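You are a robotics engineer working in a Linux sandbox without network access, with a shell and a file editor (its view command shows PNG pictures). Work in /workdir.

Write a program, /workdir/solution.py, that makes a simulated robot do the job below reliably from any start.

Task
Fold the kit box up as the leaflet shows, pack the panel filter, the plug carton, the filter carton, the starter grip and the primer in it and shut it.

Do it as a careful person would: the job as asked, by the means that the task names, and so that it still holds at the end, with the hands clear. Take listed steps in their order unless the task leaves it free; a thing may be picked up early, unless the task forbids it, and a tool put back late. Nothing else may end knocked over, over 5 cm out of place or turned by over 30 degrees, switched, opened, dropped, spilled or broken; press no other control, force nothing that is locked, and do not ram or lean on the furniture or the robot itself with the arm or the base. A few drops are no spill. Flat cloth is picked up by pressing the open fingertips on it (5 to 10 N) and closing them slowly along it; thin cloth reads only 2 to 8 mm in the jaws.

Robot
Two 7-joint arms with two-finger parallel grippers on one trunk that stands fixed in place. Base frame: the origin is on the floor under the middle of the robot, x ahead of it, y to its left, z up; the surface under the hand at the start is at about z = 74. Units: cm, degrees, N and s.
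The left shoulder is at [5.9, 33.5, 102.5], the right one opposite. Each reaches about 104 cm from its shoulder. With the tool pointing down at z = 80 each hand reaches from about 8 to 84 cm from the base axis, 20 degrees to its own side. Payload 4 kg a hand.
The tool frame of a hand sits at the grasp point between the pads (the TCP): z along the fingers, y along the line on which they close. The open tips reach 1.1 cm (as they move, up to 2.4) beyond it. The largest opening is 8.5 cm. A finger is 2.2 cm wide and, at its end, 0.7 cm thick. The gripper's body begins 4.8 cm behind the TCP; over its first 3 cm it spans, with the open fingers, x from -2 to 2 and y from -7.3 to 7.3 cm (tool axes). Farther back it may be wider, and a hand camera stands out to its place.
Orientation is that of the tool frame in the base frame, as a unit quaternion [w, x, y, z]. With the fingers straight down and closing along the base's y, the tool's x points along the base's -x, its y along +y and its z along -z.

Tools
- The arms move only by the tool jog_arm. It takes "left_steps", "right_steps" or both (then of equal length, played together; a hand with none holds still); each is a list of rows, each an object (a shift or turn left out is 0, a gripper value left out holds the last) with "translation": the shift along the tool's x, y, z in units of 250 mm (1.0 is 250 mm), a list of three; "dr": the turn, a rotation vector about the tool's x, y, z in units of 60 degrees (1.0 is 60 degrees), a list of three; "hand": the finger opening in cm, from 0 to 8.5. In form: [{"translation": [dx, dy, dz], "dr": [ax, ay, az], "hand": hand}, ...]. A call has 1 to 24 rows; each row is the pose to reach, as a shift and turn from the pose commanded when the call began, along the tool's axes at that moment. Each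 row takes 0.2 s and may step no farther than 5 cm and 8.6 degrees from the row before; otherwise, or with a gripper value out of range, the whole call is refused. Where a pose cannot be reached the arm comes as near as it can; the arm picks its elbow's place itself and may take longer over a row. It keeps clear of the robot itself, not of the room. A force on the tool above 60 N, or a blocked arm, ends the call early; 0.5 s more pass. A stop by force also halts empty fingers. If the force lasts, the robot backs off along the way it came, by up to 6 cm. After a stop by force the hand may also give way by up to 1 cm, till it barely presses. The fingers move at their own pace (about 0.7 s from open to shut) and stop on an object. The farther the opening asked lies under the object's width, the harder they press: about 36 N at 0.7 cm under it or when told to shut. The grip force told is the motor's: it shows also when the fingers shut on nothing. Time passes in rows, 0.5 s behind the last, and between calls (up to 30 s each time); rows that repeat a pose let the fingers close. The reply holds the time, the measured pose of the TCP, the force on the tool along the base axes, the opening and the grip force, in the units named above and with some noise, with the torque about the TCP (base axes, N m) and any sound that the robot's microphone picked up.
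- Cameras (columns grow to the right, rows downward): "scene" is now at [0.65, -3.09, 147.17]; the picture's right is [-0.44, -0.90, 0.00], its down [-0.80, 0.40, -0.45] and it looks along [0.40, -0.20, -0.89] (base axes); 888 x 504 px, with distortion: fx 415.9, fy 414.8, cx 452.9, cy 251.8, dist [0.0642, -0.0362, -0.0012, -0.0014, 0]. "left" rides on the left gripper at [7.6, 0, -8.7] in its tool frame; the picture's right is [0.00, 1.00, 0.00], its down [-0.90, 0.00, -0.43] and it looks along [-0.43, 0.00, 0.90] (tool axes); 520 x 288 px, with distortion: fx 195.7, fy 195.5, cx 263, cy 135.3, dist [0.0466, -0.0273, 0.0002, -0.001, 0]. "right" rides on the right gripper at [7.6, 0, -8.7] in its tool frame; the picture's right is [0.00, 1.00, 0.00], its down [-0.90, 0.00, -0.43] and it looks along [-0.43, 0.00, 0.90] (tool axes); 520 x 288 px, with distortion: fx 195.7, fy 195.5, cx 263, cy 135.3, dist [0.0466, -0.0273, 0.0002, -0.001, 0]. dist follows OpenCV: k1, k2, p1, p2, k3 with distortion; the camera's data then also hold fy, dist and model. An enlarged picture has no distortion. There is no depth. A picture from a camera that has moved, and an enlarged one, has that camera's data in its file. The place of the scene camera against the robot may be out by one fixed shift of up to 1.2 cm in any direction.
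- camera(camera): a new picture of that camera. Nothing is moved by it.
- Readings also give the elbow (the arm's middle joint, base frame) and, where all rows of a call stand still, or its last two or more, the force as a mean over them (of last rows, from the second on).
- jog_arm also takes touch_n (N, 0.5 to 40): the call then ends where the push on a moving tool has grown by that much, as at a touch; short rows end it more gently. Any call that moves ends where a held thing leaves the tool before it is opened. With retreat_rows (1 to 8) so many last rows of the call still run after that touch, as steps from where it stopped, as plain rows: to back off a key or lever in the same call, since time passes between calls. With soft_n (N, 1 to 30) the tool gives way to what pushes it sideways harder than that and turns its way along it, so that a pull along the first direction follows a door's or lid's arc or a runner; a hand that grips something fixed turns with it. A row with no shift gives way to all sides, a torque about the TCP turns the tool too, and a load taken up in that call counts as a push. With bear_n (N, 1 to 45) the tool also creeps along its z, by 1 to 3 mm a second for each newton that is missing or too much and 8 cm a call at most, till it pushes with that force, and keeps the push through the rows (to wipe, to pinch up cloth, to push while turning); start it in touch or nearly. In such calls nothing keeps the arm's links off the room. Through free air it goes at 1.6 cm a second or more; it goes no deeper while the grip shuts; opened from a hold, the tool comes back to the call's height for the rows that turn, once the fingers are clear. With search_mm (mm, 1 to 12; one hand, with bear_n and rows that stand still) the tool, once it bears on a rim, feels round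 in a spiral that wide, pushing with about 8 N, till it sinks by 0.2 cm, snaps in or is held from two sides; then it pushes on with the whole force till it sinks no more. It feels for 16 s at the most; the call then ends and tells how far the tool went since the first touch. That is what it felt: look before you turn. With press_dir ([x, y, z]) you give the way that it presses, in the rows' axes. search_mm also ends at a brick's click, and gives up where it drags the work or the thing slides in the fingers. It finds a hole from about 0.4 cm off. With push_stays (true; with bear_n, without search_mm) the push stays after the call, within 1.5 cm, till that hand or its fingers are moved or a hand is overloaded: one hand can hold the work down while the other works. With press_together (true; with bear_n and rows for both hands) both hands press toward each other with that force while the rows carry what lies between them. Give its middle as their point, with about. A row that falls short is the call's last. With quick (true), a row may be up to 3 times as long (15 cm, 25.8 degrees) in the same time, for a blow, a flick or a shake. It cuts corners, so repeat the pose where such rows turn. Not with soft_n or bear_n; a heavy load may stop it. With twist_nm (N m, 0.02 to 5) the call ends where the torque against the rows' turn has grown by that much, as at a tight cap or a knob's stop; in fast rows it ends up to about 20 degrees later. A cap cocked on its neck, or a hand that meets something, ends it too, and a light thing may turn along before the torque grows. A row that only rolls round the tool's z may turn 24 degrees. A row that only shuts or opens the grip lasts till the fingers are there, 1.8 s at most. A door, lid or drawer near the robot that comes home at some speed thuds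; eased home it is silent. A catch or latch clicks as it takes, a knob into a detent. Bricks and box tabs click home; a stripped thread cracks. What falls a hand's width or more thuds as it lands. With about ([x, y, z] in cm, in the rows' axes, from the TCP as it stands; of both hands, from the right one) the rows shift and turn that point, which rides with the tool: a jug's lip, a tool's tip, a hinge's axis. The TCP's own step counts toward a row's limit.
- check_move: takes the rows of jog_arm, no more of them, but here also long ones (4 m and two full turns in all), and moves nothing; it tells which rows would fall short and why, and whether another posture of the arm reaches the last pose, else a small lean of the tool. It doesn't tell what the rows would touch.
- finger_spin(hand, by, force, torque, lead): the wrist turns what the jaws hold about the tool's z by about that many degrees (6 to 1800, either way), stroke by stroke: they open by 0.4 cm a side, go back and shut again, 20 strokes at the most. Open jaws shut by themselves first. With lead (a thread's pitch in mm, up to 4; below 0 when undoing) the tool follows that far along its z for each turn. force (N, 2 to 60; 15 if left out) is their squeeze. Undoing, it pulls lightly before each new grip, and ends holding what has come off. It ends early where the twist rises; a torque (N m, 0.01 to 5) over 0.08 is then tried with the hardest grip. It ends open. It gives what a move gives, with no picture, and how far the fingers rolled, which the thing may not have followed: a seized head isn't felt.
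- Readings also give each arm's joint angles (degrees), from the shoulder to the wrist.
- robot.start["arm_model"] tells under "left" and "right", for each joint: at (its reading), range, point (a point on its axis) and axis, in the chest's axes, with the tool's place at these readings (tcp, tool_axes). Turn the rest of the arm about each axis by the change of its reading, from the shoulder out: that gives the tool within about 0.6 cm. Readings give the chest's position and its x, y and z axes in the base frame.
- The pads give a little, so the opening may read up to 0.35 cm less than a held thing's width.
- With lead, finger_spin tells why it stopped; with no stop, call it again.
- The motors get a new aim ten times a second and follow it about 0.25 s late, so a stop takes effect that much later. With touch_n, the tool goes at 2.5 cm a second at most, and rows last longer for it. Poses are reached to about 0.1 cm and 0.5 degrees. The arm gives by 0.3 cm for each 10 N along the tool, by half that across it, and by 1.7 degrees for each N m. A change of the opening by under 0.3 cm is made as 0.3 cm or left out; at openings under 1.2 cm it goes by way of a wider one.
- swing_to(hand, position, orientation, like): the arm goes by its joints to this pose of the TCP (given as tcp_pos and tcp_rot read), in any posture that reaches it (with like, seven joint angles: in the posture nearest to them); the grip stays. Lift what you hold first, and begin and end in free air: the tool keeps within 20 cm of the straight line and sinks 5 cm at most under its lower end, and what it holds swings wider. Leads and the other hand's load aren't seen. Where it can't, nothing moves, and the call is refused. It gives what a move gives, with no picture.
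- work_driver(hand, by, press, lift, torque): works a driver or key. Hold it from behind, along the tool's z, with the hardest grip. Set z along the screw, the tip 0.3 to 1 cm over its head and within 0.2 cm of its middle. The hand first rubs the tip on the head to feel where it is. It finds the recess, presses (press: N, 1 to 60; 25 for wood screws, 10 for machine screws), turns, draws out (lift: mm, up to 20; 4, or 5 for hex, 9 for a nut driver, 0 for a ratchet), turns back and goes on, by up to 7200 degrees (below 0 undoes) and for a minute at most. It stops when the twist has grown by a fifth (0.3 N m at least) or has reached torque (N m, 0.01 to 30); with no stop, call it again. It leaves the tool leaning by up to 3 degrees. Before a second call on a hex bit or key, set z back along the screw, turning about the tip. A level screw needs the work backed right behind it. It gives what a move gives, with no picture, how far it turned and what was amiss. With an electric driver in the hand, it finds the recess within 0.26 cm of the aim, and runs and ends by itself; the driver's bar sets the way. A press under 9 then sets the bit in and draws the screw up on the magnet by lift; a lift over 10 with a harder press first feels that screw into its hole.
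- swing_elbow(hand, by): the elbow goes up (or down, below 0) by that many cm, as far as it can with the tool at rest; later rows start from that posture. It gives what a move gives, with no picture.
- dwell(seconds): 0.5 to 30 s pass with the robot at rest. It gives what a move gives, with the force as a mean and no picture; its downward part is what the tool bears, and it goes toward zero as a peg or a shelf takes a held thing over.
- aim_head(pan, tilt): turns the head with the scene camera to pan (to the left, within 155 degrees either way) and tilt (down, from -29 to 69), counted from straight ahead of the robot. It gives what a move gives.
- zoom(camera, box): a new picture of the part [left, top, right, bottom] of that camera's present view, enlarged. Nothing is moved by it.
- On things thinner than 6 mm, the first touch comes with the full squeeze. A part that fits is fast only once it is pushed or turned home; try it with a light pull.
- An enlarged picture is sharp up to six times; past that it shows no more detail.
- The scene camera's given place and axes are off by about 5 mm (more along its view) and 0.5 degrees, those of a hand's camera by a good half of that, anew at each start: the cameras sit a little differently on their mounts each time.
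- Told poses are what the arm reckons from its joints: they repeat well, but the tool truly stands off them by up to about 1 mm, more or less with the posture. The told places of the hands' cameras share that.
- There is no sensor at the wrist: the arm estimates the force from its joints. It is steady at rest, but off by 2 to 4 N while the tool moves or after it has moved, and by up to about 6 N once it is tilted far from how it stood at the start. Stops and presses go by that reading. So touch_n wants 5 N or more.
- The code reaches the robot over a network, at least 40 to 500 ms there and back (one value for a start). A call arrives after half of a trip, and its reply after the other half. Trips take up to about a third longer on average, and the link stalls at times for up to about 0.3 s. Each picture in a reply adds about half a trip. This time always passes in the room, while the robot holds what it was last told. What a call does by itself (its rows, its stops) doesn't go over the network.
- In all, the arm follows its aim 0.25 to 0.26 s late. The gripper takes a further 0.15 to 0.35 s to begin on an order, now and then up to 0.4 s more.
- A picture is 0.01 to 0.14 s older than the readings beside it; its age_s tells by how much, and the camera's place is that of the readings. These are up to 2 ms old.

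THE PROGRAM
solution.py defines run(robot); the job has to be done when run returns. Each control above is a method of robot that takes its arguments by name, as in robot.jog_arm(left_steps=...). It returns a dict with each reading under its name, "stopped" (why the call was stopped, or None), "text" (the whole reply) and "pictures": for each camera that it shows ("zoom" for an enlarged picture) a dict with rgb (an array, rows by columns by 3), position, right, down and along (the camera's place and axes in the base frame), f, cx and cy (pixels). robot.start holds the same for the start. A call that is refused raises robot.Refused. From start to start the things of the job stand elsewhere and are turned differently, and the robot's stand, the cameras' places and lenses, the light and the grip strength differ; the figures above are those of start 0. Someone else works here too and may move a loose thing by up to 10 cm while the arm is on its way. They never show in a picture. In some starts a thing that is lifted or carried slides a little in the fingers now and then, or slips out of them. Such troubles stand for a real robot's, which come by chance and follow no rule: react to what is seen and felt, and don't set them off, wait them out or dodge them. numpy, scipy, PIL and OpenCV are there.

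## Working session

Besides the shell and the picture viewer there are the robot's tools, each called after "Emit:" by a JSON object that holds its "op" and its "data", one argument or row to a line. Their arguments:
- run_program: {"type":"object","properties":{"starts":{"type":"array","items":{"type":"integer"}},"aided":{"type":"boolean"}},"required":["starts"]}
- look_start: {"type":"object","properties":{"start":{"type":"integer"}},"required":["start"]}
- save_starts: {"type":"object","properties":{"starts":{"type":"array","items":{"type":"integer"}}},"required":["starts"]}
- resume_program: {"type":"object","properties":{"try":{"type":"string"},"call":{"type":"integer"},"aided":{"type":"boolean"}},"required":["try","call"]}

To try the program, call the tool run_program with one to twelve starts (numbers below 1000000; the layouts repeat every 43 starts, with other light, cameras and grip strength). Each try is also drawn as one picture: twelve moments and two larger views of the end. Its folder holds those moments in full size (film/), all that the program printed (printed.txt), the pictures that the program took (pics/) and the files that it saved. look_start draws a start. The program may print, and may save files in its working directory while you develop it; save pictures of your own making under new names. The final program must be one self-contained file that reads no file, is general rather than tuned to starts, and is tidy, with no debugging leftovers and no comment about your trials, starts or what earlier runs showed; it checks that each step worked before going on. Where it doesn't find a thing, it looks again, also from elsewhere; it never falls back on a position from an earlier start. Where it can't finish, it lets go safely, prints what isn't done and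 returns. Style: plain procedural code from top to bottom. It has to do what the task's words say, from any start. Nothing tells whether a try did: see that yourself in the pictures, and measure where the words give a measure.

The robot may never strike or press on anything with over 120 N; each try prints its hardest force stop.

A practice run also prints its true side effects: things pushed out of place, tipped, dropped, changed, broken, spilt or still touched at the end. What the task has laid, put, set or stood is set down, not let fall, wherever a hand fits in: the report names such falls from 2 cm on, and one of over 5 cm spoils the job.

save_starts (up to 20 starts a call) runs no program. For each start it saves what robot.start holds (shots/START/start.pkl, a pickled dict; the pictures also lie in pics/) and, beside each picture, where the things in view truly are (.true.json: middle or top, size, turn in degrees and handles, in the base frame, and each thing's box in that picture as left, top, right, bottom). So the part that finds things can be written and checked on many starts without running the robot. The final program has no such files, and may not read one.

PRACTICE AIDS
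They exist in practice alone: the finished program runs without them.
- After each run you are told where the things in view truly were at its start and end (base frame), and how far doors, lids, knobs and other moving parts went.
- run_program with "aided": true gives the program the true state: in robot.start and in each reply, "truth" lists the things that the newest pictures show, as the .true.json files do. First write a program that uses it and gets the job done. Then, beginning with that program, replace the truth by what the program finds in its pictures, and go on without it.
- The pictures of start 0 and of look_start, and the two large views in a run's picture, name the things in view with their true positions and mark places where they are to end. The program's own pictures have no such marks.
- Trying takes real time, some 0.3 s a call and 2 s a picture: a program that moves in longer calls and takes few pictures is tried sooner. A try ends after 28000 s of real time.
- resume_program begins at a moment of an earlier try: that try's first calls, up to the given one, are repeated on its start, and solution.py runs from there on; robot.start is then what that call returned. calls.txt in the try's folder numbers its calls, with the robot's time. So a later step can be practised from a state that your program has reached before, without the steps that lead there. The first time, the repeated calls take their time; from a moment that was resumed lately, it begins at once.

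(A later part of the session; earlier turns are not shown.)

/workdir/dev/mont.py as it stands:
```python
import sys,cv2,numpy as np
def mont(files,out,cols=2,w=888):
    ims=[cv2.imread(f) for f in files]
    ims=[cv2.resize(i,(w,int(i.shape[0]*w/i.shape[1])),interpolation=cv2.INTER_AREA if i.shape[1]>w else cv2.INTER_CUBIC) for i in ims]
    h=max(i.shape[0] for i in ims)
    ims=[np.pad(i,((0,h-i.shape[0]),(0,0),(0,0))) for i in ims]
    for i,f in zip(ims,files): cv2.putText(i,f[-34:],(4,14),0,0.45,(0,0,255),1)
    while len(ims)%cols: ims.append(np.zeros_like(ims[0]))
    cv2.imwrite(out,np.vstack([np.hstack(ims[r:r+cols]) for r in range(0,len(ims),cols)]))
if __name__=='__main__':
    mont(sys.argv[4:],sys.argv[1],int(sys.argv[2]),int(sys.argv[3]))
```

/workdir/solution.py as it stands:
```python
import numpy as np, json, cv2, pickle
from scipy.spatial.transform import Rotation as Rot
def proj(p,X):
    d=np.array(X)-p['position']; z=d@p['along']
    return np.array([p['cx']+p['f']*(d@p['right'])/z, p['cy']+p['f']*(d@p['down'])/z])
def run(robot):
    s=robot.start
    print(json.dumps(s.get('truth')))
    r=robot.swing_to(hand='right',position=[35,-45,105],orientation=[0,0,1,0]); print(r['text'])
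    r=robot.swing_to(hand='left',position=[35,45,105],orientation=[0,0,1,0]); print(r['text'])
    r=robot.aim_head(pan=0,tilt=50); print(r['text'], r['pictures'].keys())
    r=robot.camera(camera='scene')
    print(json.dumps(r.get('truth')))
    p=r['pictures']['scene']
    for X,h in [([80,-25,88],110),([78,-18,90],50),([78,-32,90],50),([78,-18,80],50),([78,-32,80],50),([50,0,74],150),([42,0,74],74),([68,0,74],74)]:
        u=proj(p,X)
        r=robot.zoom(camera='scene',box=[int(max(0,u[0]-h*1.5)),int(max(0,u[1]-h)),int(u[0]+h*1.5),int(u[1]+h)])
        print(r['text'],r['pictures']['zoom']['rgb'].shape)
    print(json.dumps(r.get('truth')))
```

Emit:
{"op": "run_program", "data": {
  "starts": [6],
  "aided": true
}}

```text
start 6: the program ran to its end; ended at 11 s after 12 calls; force stops 0; side effects: none; picture: runs/002_start6/film.png
truly, at the start (base frame, cm): kit box middle [52.3, 0.2, 74.1], turned -94.0 degrees; panel filter middle [47.8, 22.6, 75.0], turned 95.0 degrees; kit box inside top [52.5, 0.2, 74.3], turned -94.0 degrees; plug carton middle [40.5, 37.8, 75.1], turned 4.0 degrees; filter carton middle [60.1, -32.9, 75.1], turned 4.0 degrees; starter grip middle [47.1, -21.7, 74.9], turned -60.0 degrees; primer middle [54.0, 28.0, 75.1], turned 152.0 degrees; kit box right side middle [51.4, -11.9, 74.1], turned to 0.0 degrees (shut 90.0, open 0.0); kit box right front ear middle [41.7, -11.1, 74.1], turned to -0.0 degrees (shut 90.0, open 0.0); kit box left front ear middle [43.5, 13.0, 74.1], turned to -0.0 degrees (shut 90.0, open 0.0); kit box right back ear middle [61.0, -12.6, 74.1], turned to 0.0 degrees (shut 90.0, open 0.0); kit box left side middle [53.2, 12.3, 74.1], turned to 0.0 degrees (shut 90.0, open 0.0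); kit box left back ear middle [62.7, 11.6, 74.1], turned to 0.0 degrees (shut 90.0, open 0.0); kit box right lid wing middle [70.5, -12.2, 74.1], turned to 0.0 degrees (shut 90.0, open 0.0); kit box front wall middle [42.7, 0.9, 74.1], turned to -0.0 degrees (shut 90.0, open 0.0); kit box back wall middle [61.9, -0.5, 74.1], turned to -0.0 degrees (shut 90.0, open 0.0)
truly, at the end (base frame, cm): kit box middle [52.3, 0.2, 74.1], turned -94.0 degrees; panel filter middle [47.8, 22.6, 75.0], turned 95.0 degrees; kit box inside top [52.5, 0.2, 74.3], turned -94.0 degrees; plug carton middle [40.5, 37.8, 75.1], turned 4.0 degrees; filter carton middle [60.1, -32.9, 75.1], turned 4.0 degrees; starter grip middle [47.1, -21.7, 74.9], turned -60.0 degrees; primer middle [54.0, 28.0, 75.1], turned 152.0 degrees
truly, parts that move: kit box right side turns from 90 (shut) to 0 (open) degrees: 0 at the start, 0 to 0 on the way, 0 at the end; kit box right front ear turns from 90 (shut) to 0 (open) degrees: -0 at the start, -0 to -0 on the way, -0 at the end; kit box left front ear turns from 90 (shut) to 0 (open) degrees: -0 at the start, -0 to -0 on the way, -0 at the end; kit box right back ear turns from 90 (shut) to 0 (open) degrees: 0 at the start, 0 to 0 on the way, 0 at the end; kit box left side turns from 90 (shut) to 0 (open) degrees: 0 at the start, 0 to 0 on the way, 0 at the end; kit box left back ear turns from 90 (shut) to 0 (open) degrees: 0 at the start, 0 to 0 on the way, 0 at the end; kit box right lid wing turns from 90 (shut) to 0 (open) degrees: 0 at the start, 0 to 0 on the way, 0 at the end; kit box front wall turns from 90 (shut) to 0 (open) degrees: -0 at the start, -0 to -0 on the way, -0 at the end
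orce: 0.1
right_joint angles: [-84.0, 40.7, -107.5, 102.8, 38.5, 91.5, 152.4]
right_elbow: [7.49, -60.01, 134.8]
chest position: [0.01, -0.0, 102.48]
chest axes: [[1.0, 0.0, 0.0], [0.0, 1.0, 0.0], [0.0, 0.0, 1.0]]
head pan, tilt: [0.0, 50.1] dict_keys([])
[{"name": "kit box", "centre": [52.3, 0.2, 74.1], "size": [19.3, 14.3, 0.3], "yaw": -94.0, "tilt": 0, "foot_top_z": [74.0, 74.3]}, {"name": "panel filter", "centre": [47.8, 22.6, 75.0], "size": [7.0, 4.8, 2.0], "yaw": 95.0, "tilt": 0, "foot_top_z": [74.0, 76.0]}, {"name": "kit box inside", "top": [52.5, 0.2, 74.3], "size": [16.6, 10.6], "yaw": -94.0}, {"name": "plug carton", "centre": [40.5, 37.8, 75.1], "size": [8.0, 2.2, 2.2], "yaw": 4.0, "tilt": 0, "foot_top_z": [74.0, 76.2]}, {"name": "filter carton", "centre": [60.1, -32.9, 75.1], "size": [6.2, 3.0, 2.2], "yaw": 4.0, "tilt": 0, "foot_top_z": [74.0, 76.2]}, {"name": "starter grip", "centre": [47.1, -21.7, 74.9], "size": [6.8, 3.2, 1.8], "yaw": -60.0, "tilt": 0, "foot_top_z": [74.0, 75.8]}, {"name": "primer", "centre": [54.0, 28.0, 75.1], "size": [2.8, 2.8, 2.2], "yaw": 152.0, "tilt": 0, "foot_top_z": [74.0, 76.1]}]
2.32 times; it has an f, cx and cy of its own (505, 888, 3)
5.07 times; it has an f, cx and cy of its own (505, 888, 3)
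5.07 times; it has an f, cx and cy of its own (505, 888, 3)
5.06 times; it has an f, cx and cy of its own (505, 888, 3)
5.05 times; it has an f, cx and cy of its own (505, 888, 3)
1.70 times; it has an f, cx and cy of its own (505, 888, 3)
3.43 times; it has an f, cx and cy of its own (505, 888, 3)
3.41 times; it has an f, cx and cy of its own (505, 888, 3)
[{"name": "kit box", "centre": [52.3, 0.2, 74.1], "size": [19.3, 14.3, 0.3], "yaw": -94.0, "tilt": 0, "foot_top_z": [74.0, 74.3]}, {"name": "panel filter", "centre": [47.8, 22.6, 75.0], "size": [7.0, 4.8, 2.0], "yaw": 95.0, "tilt": 0, "foot_top_z": [74.0, 76.0]}, {"name": "kit box inside", "top": [52.5, 0.2, 74.3], "size": [16.6, 10.6], "yaw": -94.0}, {"name": "plug carton", "centre": [40.5, 37.8, 75.1], "size": [8.0, 2.2, 2.2], "yaw": 4.0, "tilt": 0, "foot_top_z": [74.0, 76.2]}, {"name": "filter carton", "centre": [60.1, -32.9, 75.1], "size": [6.2, 3.0, 2.2], "yaw": 4.0, "tilt": 0, "foot_top_z": [74.0, 76.2]}, {"name": "starter grip", "centre": [47.1, -21.7, 74.9], "size": [6.8, 3.2, 1.8], "yaw": -60.0, "tilt": 0, "foot_top_z": [74.0, 75.8]}, {"name": "primer", "centre": [54.0, 28.0, 75.1], "size": [2.8, 2.8, 2.2], "yaw": 152.0, "tilt": 0, "foot_top_z": [74.0, 76.1]}]
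```

```bash
cd /workdir; ls -R runs | head -60; cat runs/002_start6/printed.txt | head -5 | cut -c1-6000; cat runs/002_start6/calls.txt
```

```text
runs:
002_start6

runs/002_start6:
calls.txt
film
film.png
pics
printed.txt
solution.py

runs/002_start6/film:
00_0s.png
01_0s.png
02_7s.png
03_7s.png
04_7s.png
05_7s.png
06_8s.png
07_8s.png
08_8s.png
09_8s.png
10_11s.png
11_11s.png

runs/002_start6/pics:
000_left.json
000_left.png
000_right.json
000_right.png
000_scene.json
000_scene.png
005_scene.json
005_scene.png
006_zoom.json
006_zoom.png
007_zoom.json
007_zoom.png
008_zoom.json
008_zoom.png
009_zoom.json
009_zoom.png
010_zoom.json
010_zoom.png
011_zoom.json
011_zoom.png
012_zoom.json
012_zoom.png
013_zoom.json
013_zoom.png
[{"name": "kit box", "centre": [52.3, 0.2, 74.1], "size": [19.3, 14.3, 0.3], "yaw": -94.0, "tilt": 0, "foot_top_z": [74.0, 74.3]}, {"name": "panel filter", "centre": [47.8, 22.6, 75.0], "size": [7.0, 4.8, 2.0], "yaw": 95.0, "tilt": 0, "foot_top_z": [74.0, 76.0]}, {"name": "kit box inside", "top": [52.5, 0.2, 74.3], "size": [16.6, 10.6], "yaw": -94.0}, {"name": "plug carton", "centre": [40.5, 37.8, 75.1], "size": [8.0, 2.2, 2.2], "yaw": 4.0, "tilt": 0, "foot_top_z": [74.0, 76.2]}, {"name": "filter carton", "centre": [60.1, -32.9, 75.1], "size": [6.2, 3.0, 2.2], "yaw": 4.0, "tilt": 0, "foot_top_z": [74.0, 76.2]}, {"name": "starter grip", "centre": [47.1, -21.7, 74.9], "size": [6.8, 3.2, 1.8], "yaw": -60.0, "tilt": 0, "foot_top_z": [74.0, 75.8]}, {"name": "primer", "centre": [54.0, 28.0, 75.1], "size": [2.8, 2.8, 2.2], "yaw": 152.0, "tilt": 0, "foot_top_z": [74.0, 76.1]}, {"name": "kit box right side", "centre": [51.4, -11.9, 74.1], "moves": "turns", "axis": [-1.0, 0.07, 0.0], "pivot": [51.6, -9.4, 74.1], "now": 0.0, "shut_open": [90.0, 0.0]}, {"name":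 "kit box right front ear", "centre": [41.7, -11.1, 74.1], "handles": [[39.5, -10.5, 74.1]], "moves": "turns", "axis": [0.07, 1.0, 0.0], "pivot": [44.6, -11.4, 74.1], "now": -0.0, "shut_open": [90.0, 0.0]}, {"name": "kit box left front ear", "centre": [43.5, 13.0, 74.1], "handles": [[41.1, 12.2, 74.1]], "moves": "turns", "axis": [0.07, 1.0, 0.0], "pivot": [46.4, 12.9, 74.1], "now": -0.0, "shut_open": [90.0, 0.0]}, {"name": "kit box right back ear", "centre": [61.0, -12.6, 74.1], "handles": [[63.1, -12.3, 74.1]], "moves": "turns", "axis": [-0.07, -1.0, 0.0], "pivot": [58.2, -12.4, 74.1], "now": 0.0, "shut_open": [90.0, 0.0]}, {"name": "kit box left side", "centre": [53.2, 12.3, 74.1], "moves": "turns", "axis": [1.0, -0.07, 0.0], "pivot": [53.0, 9.8, 74.1], "now": 0.0, "shut_open": [90.0, 0.0]}, {"name": "kit box left back ear", "centre": [62.7, 11.6, 74.1], "handles": [[64.8, 10.4, 74.1]], "moves": "turns", "axis": [-0.07, -1.0, 0.0], "pivot": [60.0, 11.8, 74.1], "now": 0.0, "shut_open": [90.0, 0.0]}, {"name": "kit box right lid wing", "centre": [70.5, -12.2, 74.1], "handles": [[71.5, -13.7, 74.1]], "moves": "turns", "axis": [-1.0, 0.07, 0.0], "pivot": [70.3, -10.3, 74.1], "now": 0.0, "shut_open": [90.0, 0.0]}, {"name": "kit box front wall", "centre": [42.7, 0.9, 74.1], "moves": "turns", "axis": [0.07, 1.0, 0.0], "pivot": [45.2, 0.7, 74.1], "now": -0.0, "shut_open": [90.0, 0.0]}, {"name": "kit box back wall", "centre": [61.9, -0.5, 74.1], "moves": "turns", "axis": [-0.07, -1.0, 0.0], "pivot": [59.5, -0.3, 74.1], "now": -0.0, "shut_open": [90.0, 0.0]}]
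t: 3.7
left_tcp_pos: [46.75, 27.79, 100.71]
left_tcp_rot: [0.001, -0.001, 1.0, 0.0]
left_contact_force: [0.2, 0.7, -0.1]
1 3.7 s swing_to
2 6.9 s swing_to
3 8.2 s aim_head
4 8.4 s camera
5 8.7 s zoom
6 9.0 s zoom
7 9.3 s zoom
8 9.6 s zoom
9 10.0 s zoom
10 10.3 s zoom
11 10.6 s zoom
12 11.0 s zoom
```

View /workdir/runs/002_start6/pics/006_zoom.png

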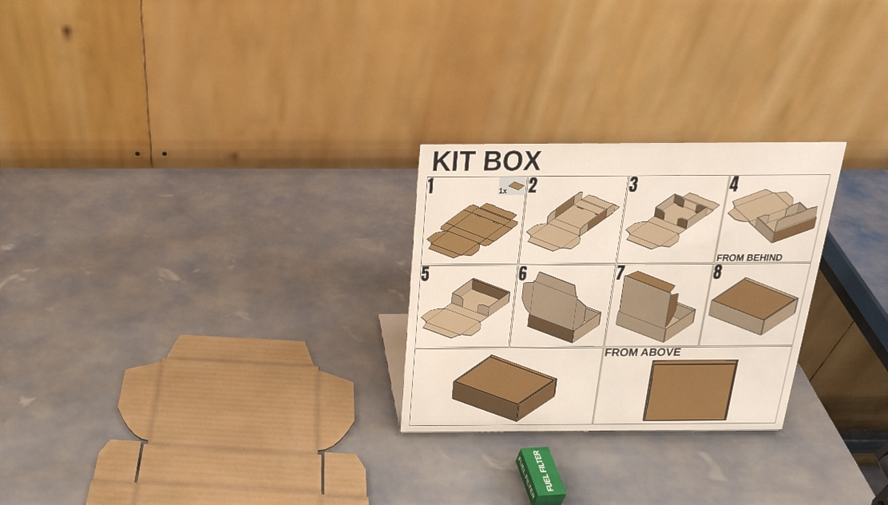

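View /workdir/runs/002_start6/pics/011_zoom.png

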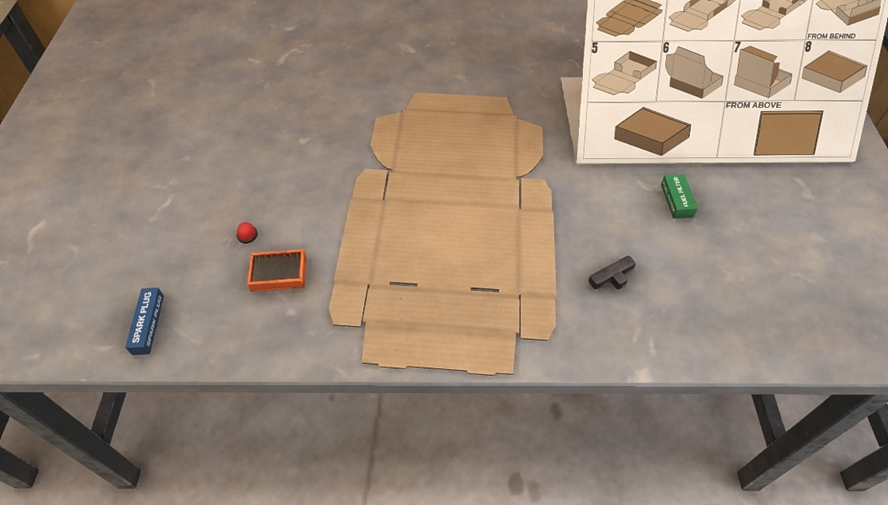

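```bash
cd /workdir; python3 dev/mont.py tmp/m1.png 2 888 runs/002_start6/pics/0{07,08,09,10}_zoom.png
```

```text
(no output)
```

View /workdir/tmp/m1.png

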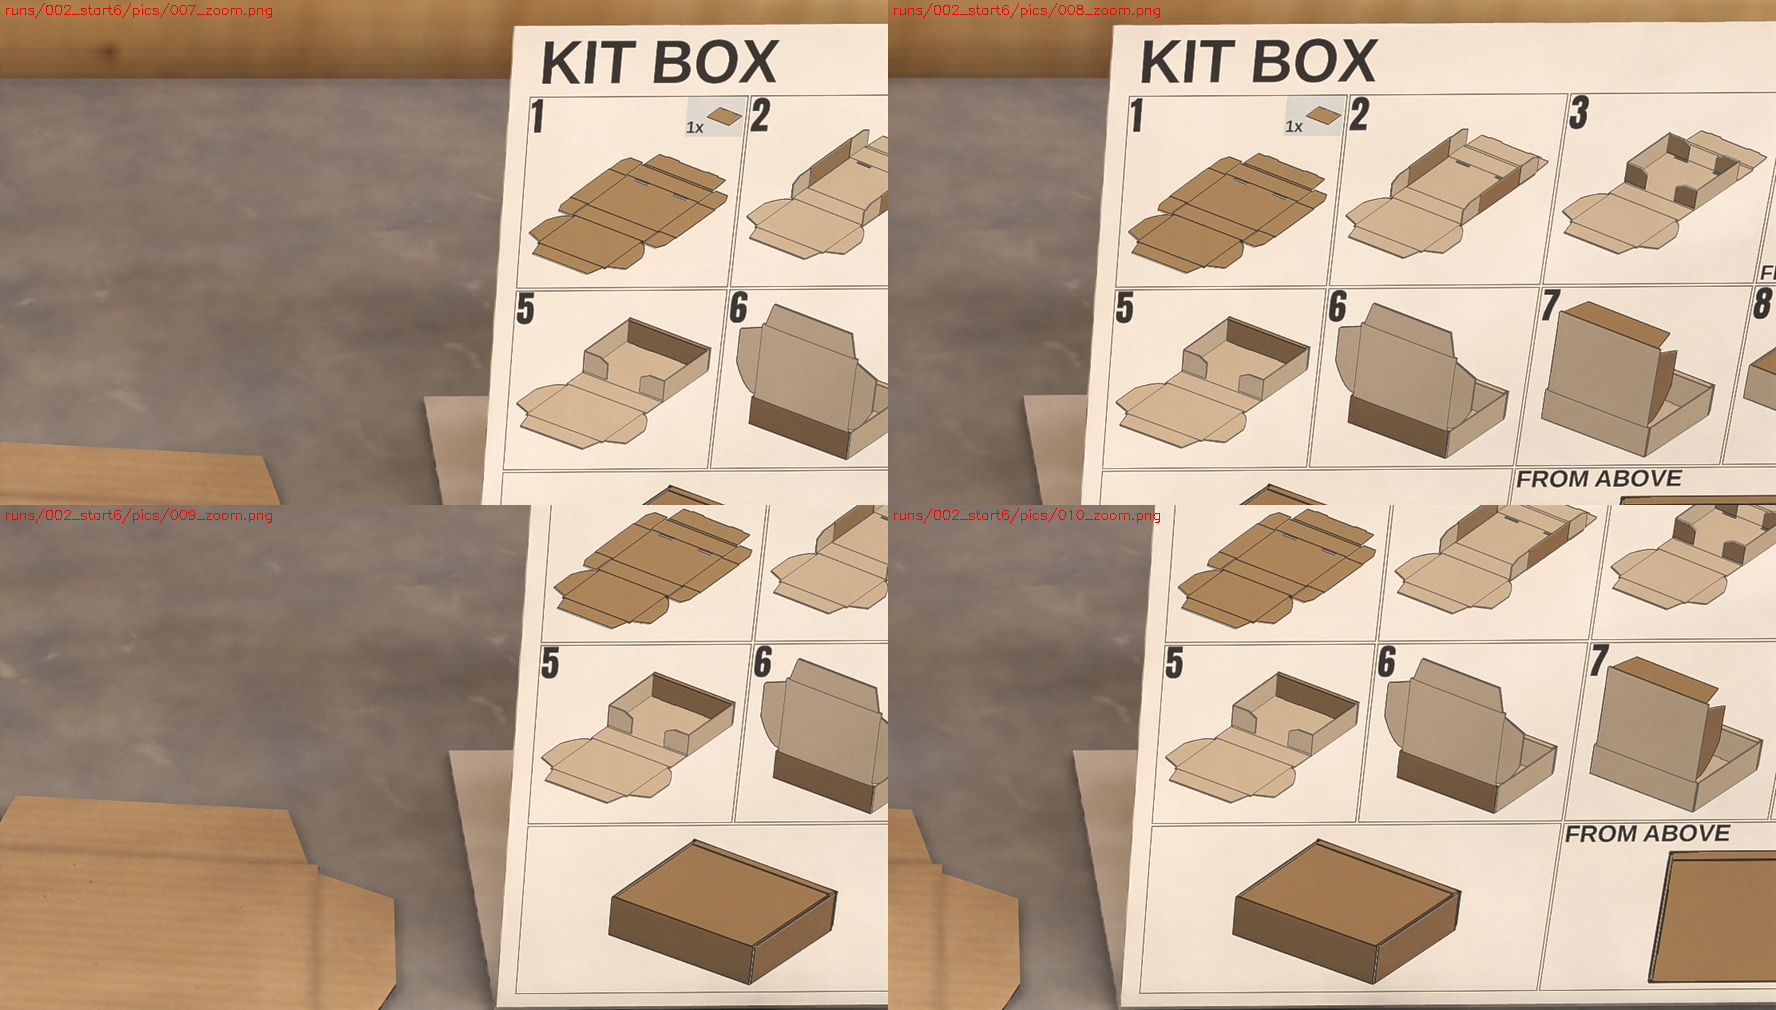

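```bash
cd /workdir; cat > dev/geo.py <<'E'
import json,pickle,numpy as np,collections
D=collections.defaultdict(list)
for s in range(20):
    T={}
    for c in ['scene','left','right']:
        for t in json.load(open(f'shots/{s}/pics/000_{c}.true.json'))['things']: T[t['name']]=t
    b=T['kit box']; 
    a=np.radians(b['yaw'])
    if 'kit box left side' in T and 'kit box right side' in T:
        d=np.array(T['kit box right side']['centre'])-T['kit box left side']['centre']; a=np.arctan2(d[1],d[0])
    R=np.array([[np.cos(a),-np.sin(a),0],[np.sin(a),np.cos(a),0],[0,0,1]])
    c=np.array(b['centre']);c[2]=74
    for n,t in T.items():
        if n.startswith('kit box '):
            for k in ['centre','pivot','top']:
                if k in t: D[n,k].append((np.array(t[k])-c)@R)
            if 'axis' in t: D[n,'axis'].append(np.array(t['axis'])@R)
            if 'handles' in t: D[n,'handle'].append((np.array(t['handles'][0])-c)@R)
            if 'shut_open' in t: D[n,'so'].append(t['shut_open']+[0])
for k in sorted(D): print(k,len(D[k]),np.round(np.mean(D[k],0),2),np.round(np.std(D[k],0).max(),2))
E
python3 dev/geo.py
cat > dev/rect.py <<'E'
import json,cv2,numpy as np,sys
def load(f):
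    p=json.load(open(f[:-4]+'.json')); 
    for k in ['position','right','down','along']: p[k]=np.array(p[k])
    p['rgb']=cv2.imread(f)[...,::-1].copy(); return p
def proj(p,X):
    d=np.asarray(X,float)-p['position']; z=d@p['along']; x=(d@p['right'])/z; y=(d@p['down'])/z
    if p.get('dist') is not None:
        k1,k2,p1,p2,k3=p['dist']; r2=x*x+y*y; g=1+k1*r2+k2*r2*r2+k3*r2**3
        x,y=x*g+2*p1*x*y+p2*(r2+2*x*x), y*g+p1*(r2+2*y*y)+2*p2*x*y
    return np.stack([p['cx']+p['f']*x,p['cy']+p.get('fy',p['f'])*y],-1)
def rect(p,c,yaw,xr,yr,s,z=74.3):
    a=np.radians(yaw)
    X,Y=np.meshgrid(np.arange(xr[0],xr[1],1/s),np.arange(yr[1],yr[0],-1/s))
    P=np.stack([c[0]+X*np.cos(a)-Y*np.sin(a),c[1]+X*np.sin(a)+Y*np.cos(a),X*0+z],-1)
    u=proj(p,P).astype(np.float32)
    return cv2.remap(p['rgb'],u[...,0],u[...,1],cv2.INTER_CUBIC)
if __name__=='__main__':
    a=rect(load('runs/002_start6/pics/012_zoom.png'),[52.3,.2],-94.2,(-17,17),(-20,33),25)
    b=rect(load('runs/002_start6/pics/013_zoom.png'),[52.3,.2],-94.2,(-17,17),(-20,33),25)
    im=np.where((np.arange(a.shape[0])>33*25)[:,None,None],a,b)[...,::-1].copy()
    for x in range(-15,16,5): cv2.line(im,((x+17)*25,0),((x+17)*25,12),(0,0,255)); cv2.putText(im,str(x),((x+17)*25,26),0,.5,(0,0,255))
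    for y in range(-20,33,5): cv2.line(im,(0,(33-y)*25),(12,(33-y)*25),(0,0,255)); cv2.putText(im,str(y),(14,(33-y)*25),0,.5,(0,0,255))
    cv2.imwrite('tmp/r.png',im)
E
python3 dev/rect.py
```

```text
('kit box back wall', 'axis') 14 [1. 0. 0.] 0.0
('kit box back wall', 'centre') 14 [0.   9.63 0.1 ] 0.04
('kit box back wall', 'pivot') 14 [0.01 7.15 0.1 ] 0.05
('kit box back wall', 'so') 14 [90.  0.  0.] 0.0
('kit box front wall', 'axis') 15 [-1.  0.  0.] 0.0
('kit box front wall', 'centre') 15 [-0.   -9.65  0.1 ] 0.04
('kit box front wall', 'pivot') 15 [-0.   -7.18  0.1 ] 0.03
('kit box front wall', 'so') 15 [90.  0.  0.] 0.0
('kit box inner wall', 'axis') 7 [-1.  0.  0.] 0.0
('kit box inner wall', 'centre') 7 [  0.   -15.16   0.1 ] 0.04
('kit box inner wall', 'handle') 7 [ -0.   -16.78   0.1 ] 0.05
('kit box inner wall', 'pivot') 7 [ -0.02 -12.73   0.1 ] 0.03
('kit box inner wall', 'so') 7 [90.  0.  0.] 0.0
('kit box inside', 'top') 20 [-0.    0.15  0.3 ] 0.05
('kit box left back ear', 'axis') 15 [ 1. -0.  0.] 0.0
('kit box left back ear', 'centre') 15 [-12.09   9.56   0.1 ] 0.05
('kit box left back ear', 'handle') 15 [-11.11  11.67   0.1 ] 0.05
('kit box left back ear', 'pivot') 15 [-12.17   6.81   0.1 ] 0.05
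('kit box left back ear', 'so') 15 [90.  0.  0.] 0.0
('kit box left front ear', 'axis') 16 [-1. -0.  0.] 0.0
('kit box left front ear', 'centre') 16 [-12.12  -9.75   0.1 ] 0.04
('kit box left front ear', 'handle') 16 [-11.12 -12.03   0.1 ] 0.04
('kit box left front ear', 'pivot') 16 [-12.2   -6.82   0.1 ] 0.05
('kit box left front ear', 'so') 16 [90.  0.  0.] 0.0
('kit box left lid wing', 'axis') 8 [0. 1. 0.] 0.0
('kit box left lid wing', 'centre') 8 [-11.03  19.05   0.1 ] 0.04
('kit box left lid wing', 'handle') 8 [-12.49  20.19   0.1 ] 0.06
('kit box left lid wing', 'pivot') 8 [-9.17 18.75  0.1 ] 0.05
('kit box left lid wing', 'so') 8 [90.  0.  0.] 0.0
('kit box left side', 'axis') 20 [0. 1. 0.] 0.0
('kit box left side', 'centre') 20 [-12.11  -0.02   0.1 ] 0.04
('kit box left side', 'pivot') 20 [-9.65 -0.01  0.1 ] 0.04
('kit box left side', 'so') 20 [90.  0.  0.] 0.0
('kit box lid', 'axis') 6 [1. 0. 0.] 0.0
('kit box lid', 'centre') 6 [ 0.02 18.72  0.1 ] 0.08
('kit box lid', 'pivot') 6 [-0.02 12.05  0.1 ] 0.06
('kit box lid', 'so') 6 [90.  0.  0.] 0.0
('kit box lid flap', 'axis') 1 [1. 0. 0.] 0.0
('kit box lid flap', 'centre') 1 [2.000e-02 2.741e+01 1.000e-01] 0.0
('kit box lid flap', 'handle') 1 [-1.000e-02  2.861e+01  1.000e-01] 0.0
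('kit box lid flap', 'pivot') 1 [-0.03 25.31  0.1 ] 0.0
('kit box lid flap', 'so') 1 [90.  0.  0.] 0.0
('kit box right back ear', 'axis') 17 [1. 0. 0.] 0.0
('kit box right back ear', 'centre') 17 [12.1   9.56  0.1 ] 0.05
('kit box right back ear', 'handle') 17 [11.68 11.65  0.1 ] 0.05
('kit box right back ear', 'pivot') 17 [12.17  6.8   0.1 ] 0.05
('kit box right back ear', 'so') 17 [90.  0.  0.] 0.0
('kit box right front ear', 'axis') 19 [-1. -0.  0.] 0.0
('kit box right front ear', 'centre') 19 [12.11 -9.75  0.1 ] 0.04
('kit box right front ear', 'handle') 19 [ 11.68 -12.03   0.1 ] 0.04
('kit box right front ear', 'pivot') 19 [12.17 -6.83  0.1 ] 0.05
('kit box right front ear', 'so') 19 [90.  0.  0.] 0.0
('kit box right lid wing', 'axis') 12 [ 0. -1.  0.] 0.0
('kit box right lid wing', 'centre') 12 [11.05 19.    0.1 ] 0.05
('kit box right lid wing', 'handle') 12 [12.5  20.17  0.1 ] 0.06
('kit box right lid wing', 'pivot') 12 [ 9.18 18.73  0.1 ] 0.05
('kit box right lid wing', 'so') 12 [90.  0.  0.] 0.0
('kit box right side', 'axis') 20 [-0. -1.  0.] 0.0
('kit box right side', 'centre') 20 [12.12 -0.02  0.1 ] 0.04
('kit box right side', 'pivot') 20 [ 9.65 -0.01  0.1 ] 0.05
('kit box right side', 'so') 20 [90.  0.  0.] 0.0
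('kit box wall top', 'axis') 10 [-1.  0.  0.] 0.0
('kit box wall top', 'centre') 10 [-1.000e-02 -1.243e+01  1.000e-01] 0.05
('kit box wall top', 'pivot') 10 [ -0.02 -12.09   0.1 ] 0.05
('kit box wall top', 'so') 10 [90.  0.  0.] 0.0
```

View /workdir/tmp/r.png

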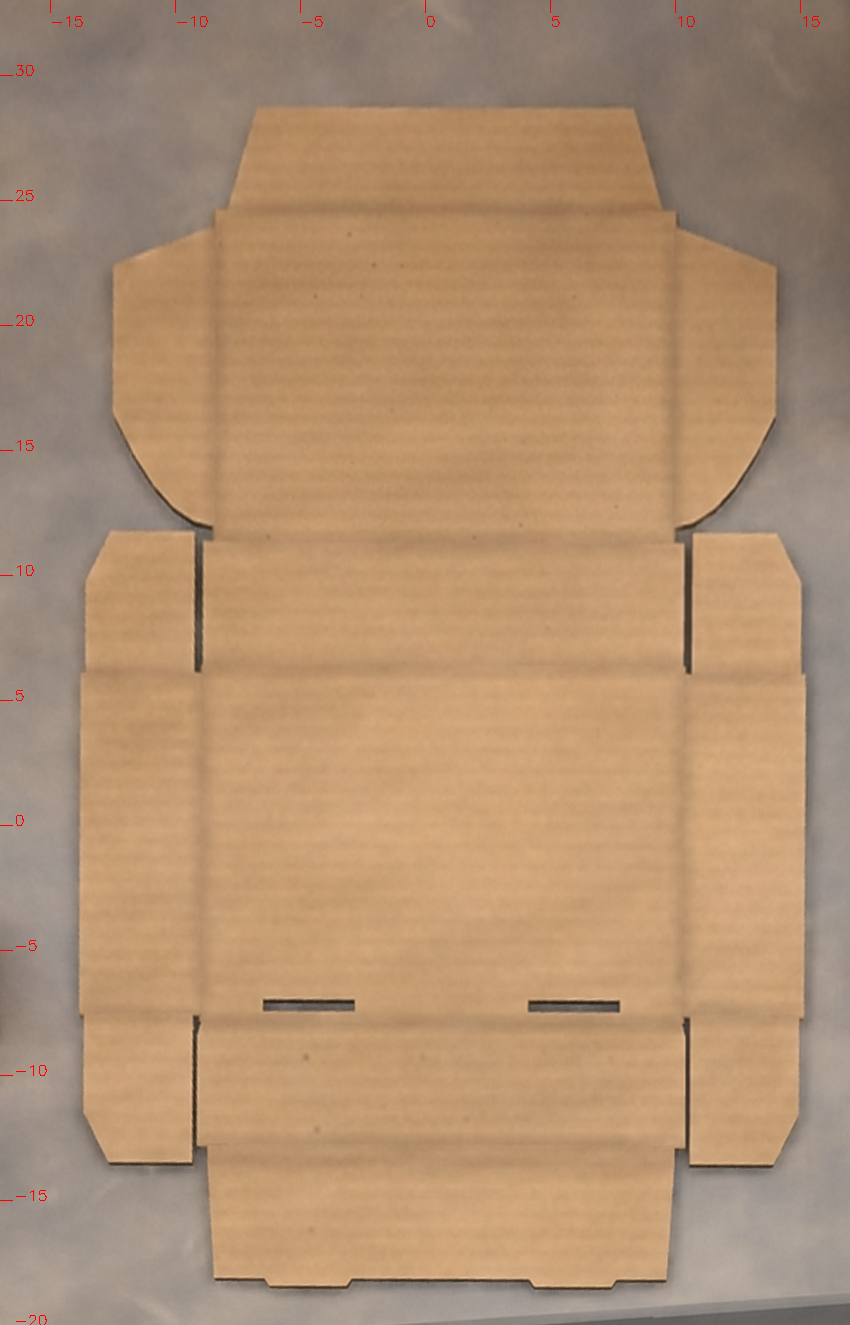

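```bash
cd /workdir; cat > dev/lib0.py <<'E'
import numpy as np, json, cv2, pickle
from scipy.spatial.transform import Rotation as Rot
S={}
def unit(v):
    v=np.asarray(v,float); return v/np.linalg.norm(v)
def frame(p,R=np.eye(3)):
    T=np.eye(4); T[:3,:3]=R; T[:3,3]=p; return T
def rot(axis,deg): return Rot.from_rotvec(unit(axis)*np.radians(deg)).as_matrix()
def measured(h):
    r=S['r']; q=r[h+'_tcp_rot']
    return frame(r[h+'_tcp_pos'],Rot.from_quat([q[1],q[2],q[3],q[0]]).as_matrix())
def note(r):
    if 'left_tcp_pos' in r: S['r']=r
    if r.get('truth'): S['truth']={t['name']:t for t in r['truth']}
    return r
def begin(robot):
    S['robot']=robot; note(robot.start)
    if 'r' not in S: note(robot.dwell(seconds=0.5))
    S['cmd']={h:measured(h) for h in ('left','right')}
    S['grip']={h:None for h in ('left','right')}
def reach(w): return 2.4-5.715*(1-np.sqrt(1-((w/2-0.5)/5.715)**2))
def blend(A,B,t):
    v=Rot.from_matrix(A[:3,:3].T@B[:3,:3]).as_rotvec()
    return frame(A[:3,3]+(B[:3,3]-A[:3,3])*t,A[:3,:3]@Rot.from_rotvec(v*t).as_matrix())
def gap(A,B):
    return np.linalg.norm(A[:3,3]-B[:3,3]),np.degrees(Rot.from_matrix(A[:3,:3].T@B[:3,:3]).magnitude())
def row(C,T,w):
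    D=np.linalg.inv(C)@T
    r={'translation':[float(x) for x in D[:3,3]/25],'dr':[float(x) for x in Rot.from_matrix(D[:3,:3]).as_rotvec(degrees=True)/60]}
    if w is not None: r['hand']=float(w)
    return r
def move(left=None,right=None,step=3.0,turn=8.0,hold=0,**opt):
    """paths: lists of poses or (pose, opening)"""
    paths={h:[(q if isinstance(q,tuple) else (q,None)) for q in p] for h,p in (('left',left),('right',right)) if p is not None}
    n=max(len(p) for p in paths.values())
    rows={h:[] for h in paths}; last={h:S['cmd'][h] for h in paths}
    for i in range(n):
        goal={h:p[min(i,len(p)-1)] for h,p in paths.items()}
        goal={h:((last[h] if g[0] is None else g[0]),g[1]) for h,g in goal.items()}
        k=1
        for h in paths:
            d,a=gap(last[h],goal[h][0]); k=max(k,int(np.ceil(d/step-1e-6)),int(np.ceil(a/turn-1e-6)))
        for h in paths:
            rows[h]+=[(blend(last[h],goal[h][0],(j+1)/k),goal[h][1]) for j in range(k)]
            last[h]=goal[h][0]
    for h in paths: rows[h]+=[rows[h][-1]]*hold
    m=len(next(iter(rows.values())))
    for i in range(0,m,24):
        args={h+'_steps':[row(S['cmd'][h],T,w) for T,w in rows[h][i:i+24]] for h in paths}
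        r=note(S['robot'].jog_arm(**args,**opt))
        for h in paths: S['cmd'][h]=rows[h][i:i+24][-1][0]
        if r['stopped'] or 'bear_n' in opt or 'soft_n' in opt:
            for h in paths: S['cmd'][h]=measured(h)
            if r['stopped']:
                print('   STOP',r['stopped']); break
    return r
def swing(h,T,like=None):
    q=Rot.from_matrix(T[:3,:3]).as_quat()
    kw={} if like is None else {'like':like}
    r=note(S['robot'].swing_to(hand=h,position=[float(x) for x in T[:3,3]],orientation=[float(q[3]),float(q[0]),float(q[1]),float(q[2])],**kw))
    S['cmd'][h]=measured(h); return r
def ori(z,x):
    z=unit(z); x=np.asarray(x,float); x=unit(x-z*(x@z)); return np.column_stack([x,np.cross(z,x),z])
def tip(p,R,w=0.0,off=(0,0,0)):
    """TCP pose (base) with the fingertip centre (+off in tool axes) at p of the box frame"""
    return S['B']@frame(np.asarray(p,float)-R@(np.array([0,0,reach(w)])+off),R)
def true_box():
    T=S['truth']; b=T['kit box']; a=np.radians(b['yaw'])
    for l,r_ in (('kit box left side','kit box right side'),):
        if l in T and r_ in T:
            d=np.array(T[r_]['pivot'])-T[l]['pivot']; a=np.arctan2(d[1],d[0])
    return frame([b['centre'][0],b['centre'][1],74.0],rot([0,0,1],np.degrees(a)))
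def inbox(h,w=0.0):
    T=np.linalg.inv(S['B'])@measured(h); return T[:3,3]+T[:3,2]*reach(w)
def show(tag,pic=None):
    r=S['r']; s=f"{tag} t={r['t']:.0f}"
    for h in ('left','right'):
        w=r[h+'_grip_width']
        s+=f" | {h[0]} {np.round(inbox(h,w),2).tolist()} F{np.round(S['B'][:3,:3].T@r[h+'_contact_force'],1).tolist()} w{w} e{gap(measured(h),S['cmd'][h])[0]:.2f}/{gap(measured(h),S['cmd'][h])[1]:.1f}"
    print(s)
    if r.get('sound') or 'sound' in r['text'] or 'click' in r['text']: print('   ',[l for l in r['text'].split('\n') if 'sound' in l or 'click' in l or 'heard' in l])
    if pic is not None: look(pic)
def proj(p,X):
    d=np.asarray(X,float)-p['position']; z=d@p['along']; x=(d@p['right'])/z; y=(d@p['down'])/z
    if p.get('dist') is not None:
        k1,k2,p1,p2,k3=p['dist']; r2=x*x+y*y; g=1+k1*r2+k2*r2*r2+k3*r2**3
        x,y=x*g+2*p1*x*y+p2*(r2+2*x*x), y*g+p1*(r2+2*y*y)+2*p2*x*y
    return np.stack([p['cx']+p['f']*x,p['cy']+p.get('fy',p['f'])*y],-1)
def look(at=(0,0,0),half=70):
    if 'scene' not in S: S['scene']=note(S['robot'].camera(camera='scene'))['pictures']['scene']
    u=proj(S['scene'],(S['B']@np.r_[at,1])[:3]); hw=half*1.76
    r=note(S['robot'].zoom(camera='scene',box=[int(max(0,u[0]-hw)),int(max(0,u[1]-half)),int(min(888,u[0]+hw)),int(min(504,u[1]+half))]))
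    angles()
    return r['pictures']['zoom']
def angles():
    T=S.get('truth',{})
    s=' '.join(f"{''.join(w[0] for w in n.split()[2:])}={t['now']:.0f}" for n,t in T.items() if 'now' in t and abs(t['now'])>0.5)
    if 'kit box' in T:
        b=T['kit box']; s+=f" box{np.round((np.linalg.inv(S['B'])@np.r_[b['centre'],1])[:3],2).tolist()} yaw {b['yaw']} tilt {b['tilt']}"
    print('    >',s)
E
cat > dev/e1.py <<'E'
def run(robot):
    begin(robot); S['B']=true_box()
    robot.aim_head(pan=0,tilt=55)
    RL=ori([0.5,0,-0.866],[0,-1,0]); RR=ori([0,0,-1],[0,-1,0])
    move(left=[(tip([-3,0,6],RL),0)],right=[(tip([18,0,8],RR),0)],hold=2); show('above')
    move(right=[tip([17,0,1],RR)]); show('low')
    r=move(right=[tip([17,0,-1],RR)],touch_n=5,step=0.2); show('touch'); print(r['text'])
    r=move(right=[None],hold=2); show('still')
    r=move(right=[tip([17,0,1],RR)]); show('up')
    move(left=[tip([-3,0,1.2],RL)]); show('l low')
    r=move(left=[None],hold=3,bear_n=15,push_stays=True); show('bear',(0,0,0)); print(r['text'][:600])
    r=move(right=[tip([15.6,0,0.1],RR)],step=0.5); show('side')
    for x in (15.3,15.2,15.1,15.0):
        r=move(right=[tip([x,0,0.1],RR)],hold=2); show('push')
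    look((10,0,0),45)
    for a in (5,10,20,30):
        r=move(right=[tip([15.0-4.9*(1-np.cos(np.radians(a))),0,0.1+4.9*np.sin(np.radians(a))*0.8],RR)],hold=2,step=0.2); show('lift')
        look((10,0,0),45)
E
cat > mk <<'E'
#!/bin/bash
cd /workdir; cat dev/lib0.py dev/$1.py > solution.py; python3 -m py_compile solution.py
E
chmod +x mk; ./mk e1
```

```text
(no output)
```

Emit:
{"op": "run_program", "data": {
  "starts": [6],
  "aided": true
}}

```text
start 6: the program ran to its end; ended at 29 s after 24 calls; force stops 0; side effects: kit box is still touched; picture: runs/003_start6/film.png
truly, at the start (base frame, cm): kit box middle [52.3, 0.2, 74.1], turned -94.0 degrees; panel filter middle [47.8, 22.6, 75.0], turned 95.0 degrees; kit box inside top [52.5, 0.2, 74.3], turned -94.0 degrees; plug carton middle [40.5, 37.8, 75.1], turned 4.0 degrees; filter carton middle [60.1, -32.9, 75.1], turned 4.0 degrees; starter grip middle [47.1, -21.7, 74.9], turned -60.0 degrees; primer middle [54.0, 28.0, 75.1], turned 152.0 degrees; kit box right side middle [51.4, -11.9, 74.1], turned to 0.0 degrees (shut 90.0, open 0.0); kit box right front ear middle [41.7, -11.1, 74.1], turned to -0.0 degrees (shut 90.0, open 0.0); kit box left front ear middle [43.5, 13.0, 74.1], turned to -0.0 degrees (shut 90.0, open 0.0); kit box right back ear middle [61.0, -12.6, 74.1], turned to 0.0 degrees (shut 90.0, open 0.0); kit box left side middle [53.2, 12.3, 74.1], turned to 0.0 degrees (shut 90.0, open 0.0); kit box left back ear middle [62.7, 11.6, 74.1], turned to 0.0 degrees (shut 90.0, open 0.0); kit box right lid wing middle [70.5, -12.2, 74.1], turned to 0.0 degrees (shut 90.0, open 0.0); kit box front wall middle [42.7, 0.9, 74.1], turned to -0.0 degrees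 (shut 90.0, open 0.0); kit box back wall middle [61.9, -0.5, 74.1], turned to -0.0 degrees (shut 90.0, open 0.0)
truly, at the end (base frame, cm): kit box middle [52.4, -0.1, 74.1], turned -94.0 degrees; panel filter middle [47.8, 22.6, 75.0], turned 95.0 degrees; kit box inside top [52.6, -0.1, 74.3], turned -94.0 degrees; plug carton middle [40.5, 37.8, 75.1], turned 4.0 degrees; filter carton middle [60.1, -32.9, 75.1], turned 4.0 degrees; starter grip middle [47.1, -21.7, 74.9], turned -60.0 degrees; primer middle [54.0, 28.0, 75.1], turned 152.0 degrees; kit box right side middle [51.5, -12.2, 74.1], turned to 0.0 degrees (shut 90.0, open 0.0); kit box left side middle [53.3, 12.0, 74.2], turned to 0.0 degrees (shut 90.0, open 0.0); kit box front wall middle [42.8, 0.6, 74.2], turned to 0.0 degrees (shut 90.0, open 0.0); kit box back wall middle [62.0, -0.8, 74.2], turned to 0.0 degrees (shut 90.0, open 0.0); kit box right front ear middle [41.8, -11.5, 74.2], turned to 0.0 degrees (shut 90.0, open 0.0); kit box right back ear middle [61.1, -12.9, 74.2], turned to 0.0 degrees (shut 90.0, open 0.0); kit box left back ear middle [62.8, 11.3, 74.2], turned to 0.0 degrees (shut 90.0, open 0.0); kit box left front ear middle [43.6, 12.7, 74.2], turned to 0.0 degrees (shut 90.0, open 0.0); kit box wall top middle [40.0, 0.8, 74.2], turned to -0.0 degrees (shut 90.0, open 0.0)
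truly, parts that move: kit box right side turns from 90 (shut) to 0 (open) degrees: 0 at the start, 0 to 0 on the way, 0 at the end; kit box right front ear turns from 90 (shut) to 0 (open) degrees: -0 at the start, -0 to -0 on the way, 0 at the end; kit box left front ear turns from 90 (shut) to 0 (open) degrees: -0 at the start, -0 to -0 on the way, 0 at the end; kit box right back ear turns from 90 (shut) to 0 (open) degrees: 0 at the start, 0 to 0 on the way, 0 at the end; kit box left side turns from 90 (shut) to 0 (open) degrees: 0 at the start, 0 to 0 on the way, 0 at the end; kit box left back ear turns from 90 (shut) to 0 (open) degrees: 0 at the start, 0 to 0 on the way, 0 at the end; kit box right lid wing turns from 90 (shut) to 0 (open) degrees: 0 at the start, 0 to 0 on the way, 0 at the end; kit box front wall turns from 90 (shut) to 0 (open) degrees: -0 at the start, -0 to -0 on the way, 0 at the end
04, 6.03] F[-1.3, 0.7, -0.2] w0.0 e0.05/0.1 | r [17.02, -0.02, -0.01] F[0.3, -0.5, -1.0] w0.0 e0.01/0.1
up t=10 | l [-2.99, -0.04, 6.03] F[-1.1, 0.6, -0.2] w0.0 e0.05/0.1 | r [16.89, -0.02, 0.99] F[-1.4, -0.4, -1.3] w0.0 e0.11/0.6
l low t=11 | l [-2.94, -0.01, 1.22] F[-0.2, 0.1, 1.2] w0.0 e0.06/0.2 | r [16.91, 0.0, 0.98] F[-1.4, -0.5, -1.3] w0.0 e0.09/0.5
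bear t=13 | l [-2.41, 0.06, 0.42] F[-5.3, -1.5, 9.0] w0.0 e0.00/0.0 | r [16.91, -0.01, 0.99] F[-1.4, -0.4, -1.4] w0.0 e0.09/0.5
    >  box[0.19, 0.11, 0.1] yaw -94.0 tilt 0
t: 12.9
left_tcp_pos: [52.61, 3.79, 76.48]
left_tcp_rot: [-0.007, 0.035, 0.965, -0.259]
left_contact_force: [-1.1, 5.4, 9.0]
left_mean force: [-0.2, 3.22, 4.74]
left_still pressing with: 15
left_moment: [-0.09, 0.02, 0.28]
left_grip_width: 0.0
left_finger_force: 33.5
left_joint angles: [-13.3, 64.0, -52.1, 95.3, 31.9, 30.6, 143.3]
left_elbow: [42.4, 42.42, 121.39]
right_tcp_pos: [51.05, -16.67, 77.37]
right_tcp_rot: [0.003, 0.039, 0.999, 0.001]
right_contact_force: [-0.3, 1.4, -1.4]
right_mean force: [-0.35, 1.4, -1.36]
right_moment: [-0.2, -0.18, 0.08]
right_grip_width: 0.0
right_finger_force
side t=15 | l [-2.27, 0.13, 0.37] F[-7.0, -1.6, 14.1] w0.0 e0.16/0.2 | r [15.48, -0.05, 0.09] F[-0.6, -0.0, -2.0] w0.0 e0.13/0.5
push t=16 | l [-2.27, 0.13, 0.37] F[-6.8, -1.5, 13.8] w0.0 e0.16/0.2 | r [15.33, 0.05, 0.19] F[1.0, -0.5, 2.1] w0.0 e0.10/0.5
push t=18 | l [-2.27, 0.13, 0.37] F[-6.8, -1.3, 13.8] w0.0 e0.16/0.2 | r [15.19, 0.05, 0.26] F[0.9, -0.4, 2.4] w0.0 e0.17/0.5
push t=19 | l [-2.27, 0.13, 0.37] F[-6.6, -1.4, 13.8] w0.0 e0.16/0.2 | r [15.19, 0.05, 0.26] F[0.9, -0.4, 2.4] w0.0 e0.19/0.5
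push t=20 | l [-2.26, 0.13, 0.37] F[-6.7, -1.3, 13.8] w0.0 e0.17/0.2 | r [15.09, 0.07, 0.26] F[1.8, -0.4, 3.2] w0.0 e0.19/0.6
    >  box[0.29, 0.12, 0.1] yaw -94.0 tilt 0
lift t=22 | l [-2.26, 0.13, 0.37] F[-6.7, -1.3, 13.9] w0.0 e0.17/0.2 | r [14.91, -0.05, 0.44] F[0.4, 0.5, -2.8] w0.0 e0.09/0.5
    >  box[0.29, 0.12, 0.1] yaw -94.0 tilt 0
lift t=24 | l [-2.25, 0.15, 0.37] F[-6.5, -1.4, 13.8] w0.0 e0.18/0.2 | r [14.89, -0.01, 0.83] F[0.1, -1.2, -1.6] w0.0 e0.07/0.6
    >  box[0.29, 0.12, 0.1] yaw -94.0 tilt 0
lift t=26 | l [-2.24, 0.15, 0.38] F[-6.3, -1.3, 13.8] w0.0 e0.19/0.3 | r [14.64, 0.02, 1.48] F[-0.4, -0.2, -0.5] w0.0 e0.07/0.6
    >  box[0.29, 0.12, 0.1] yaw -94.0 tilt 0
lift t=28 | l [-2.23, 0.15, 0.38] F[-6.2, -1.2, 13.7] w0.0 e0.20/0.3 | r [14.29, -0.02, 2.07] F[0.7, 0.4, -1.6] w0.0 e0.05/0.6
    >  box[0.29, 0.12, 0.1] yaw -94.0 tilt 0
```

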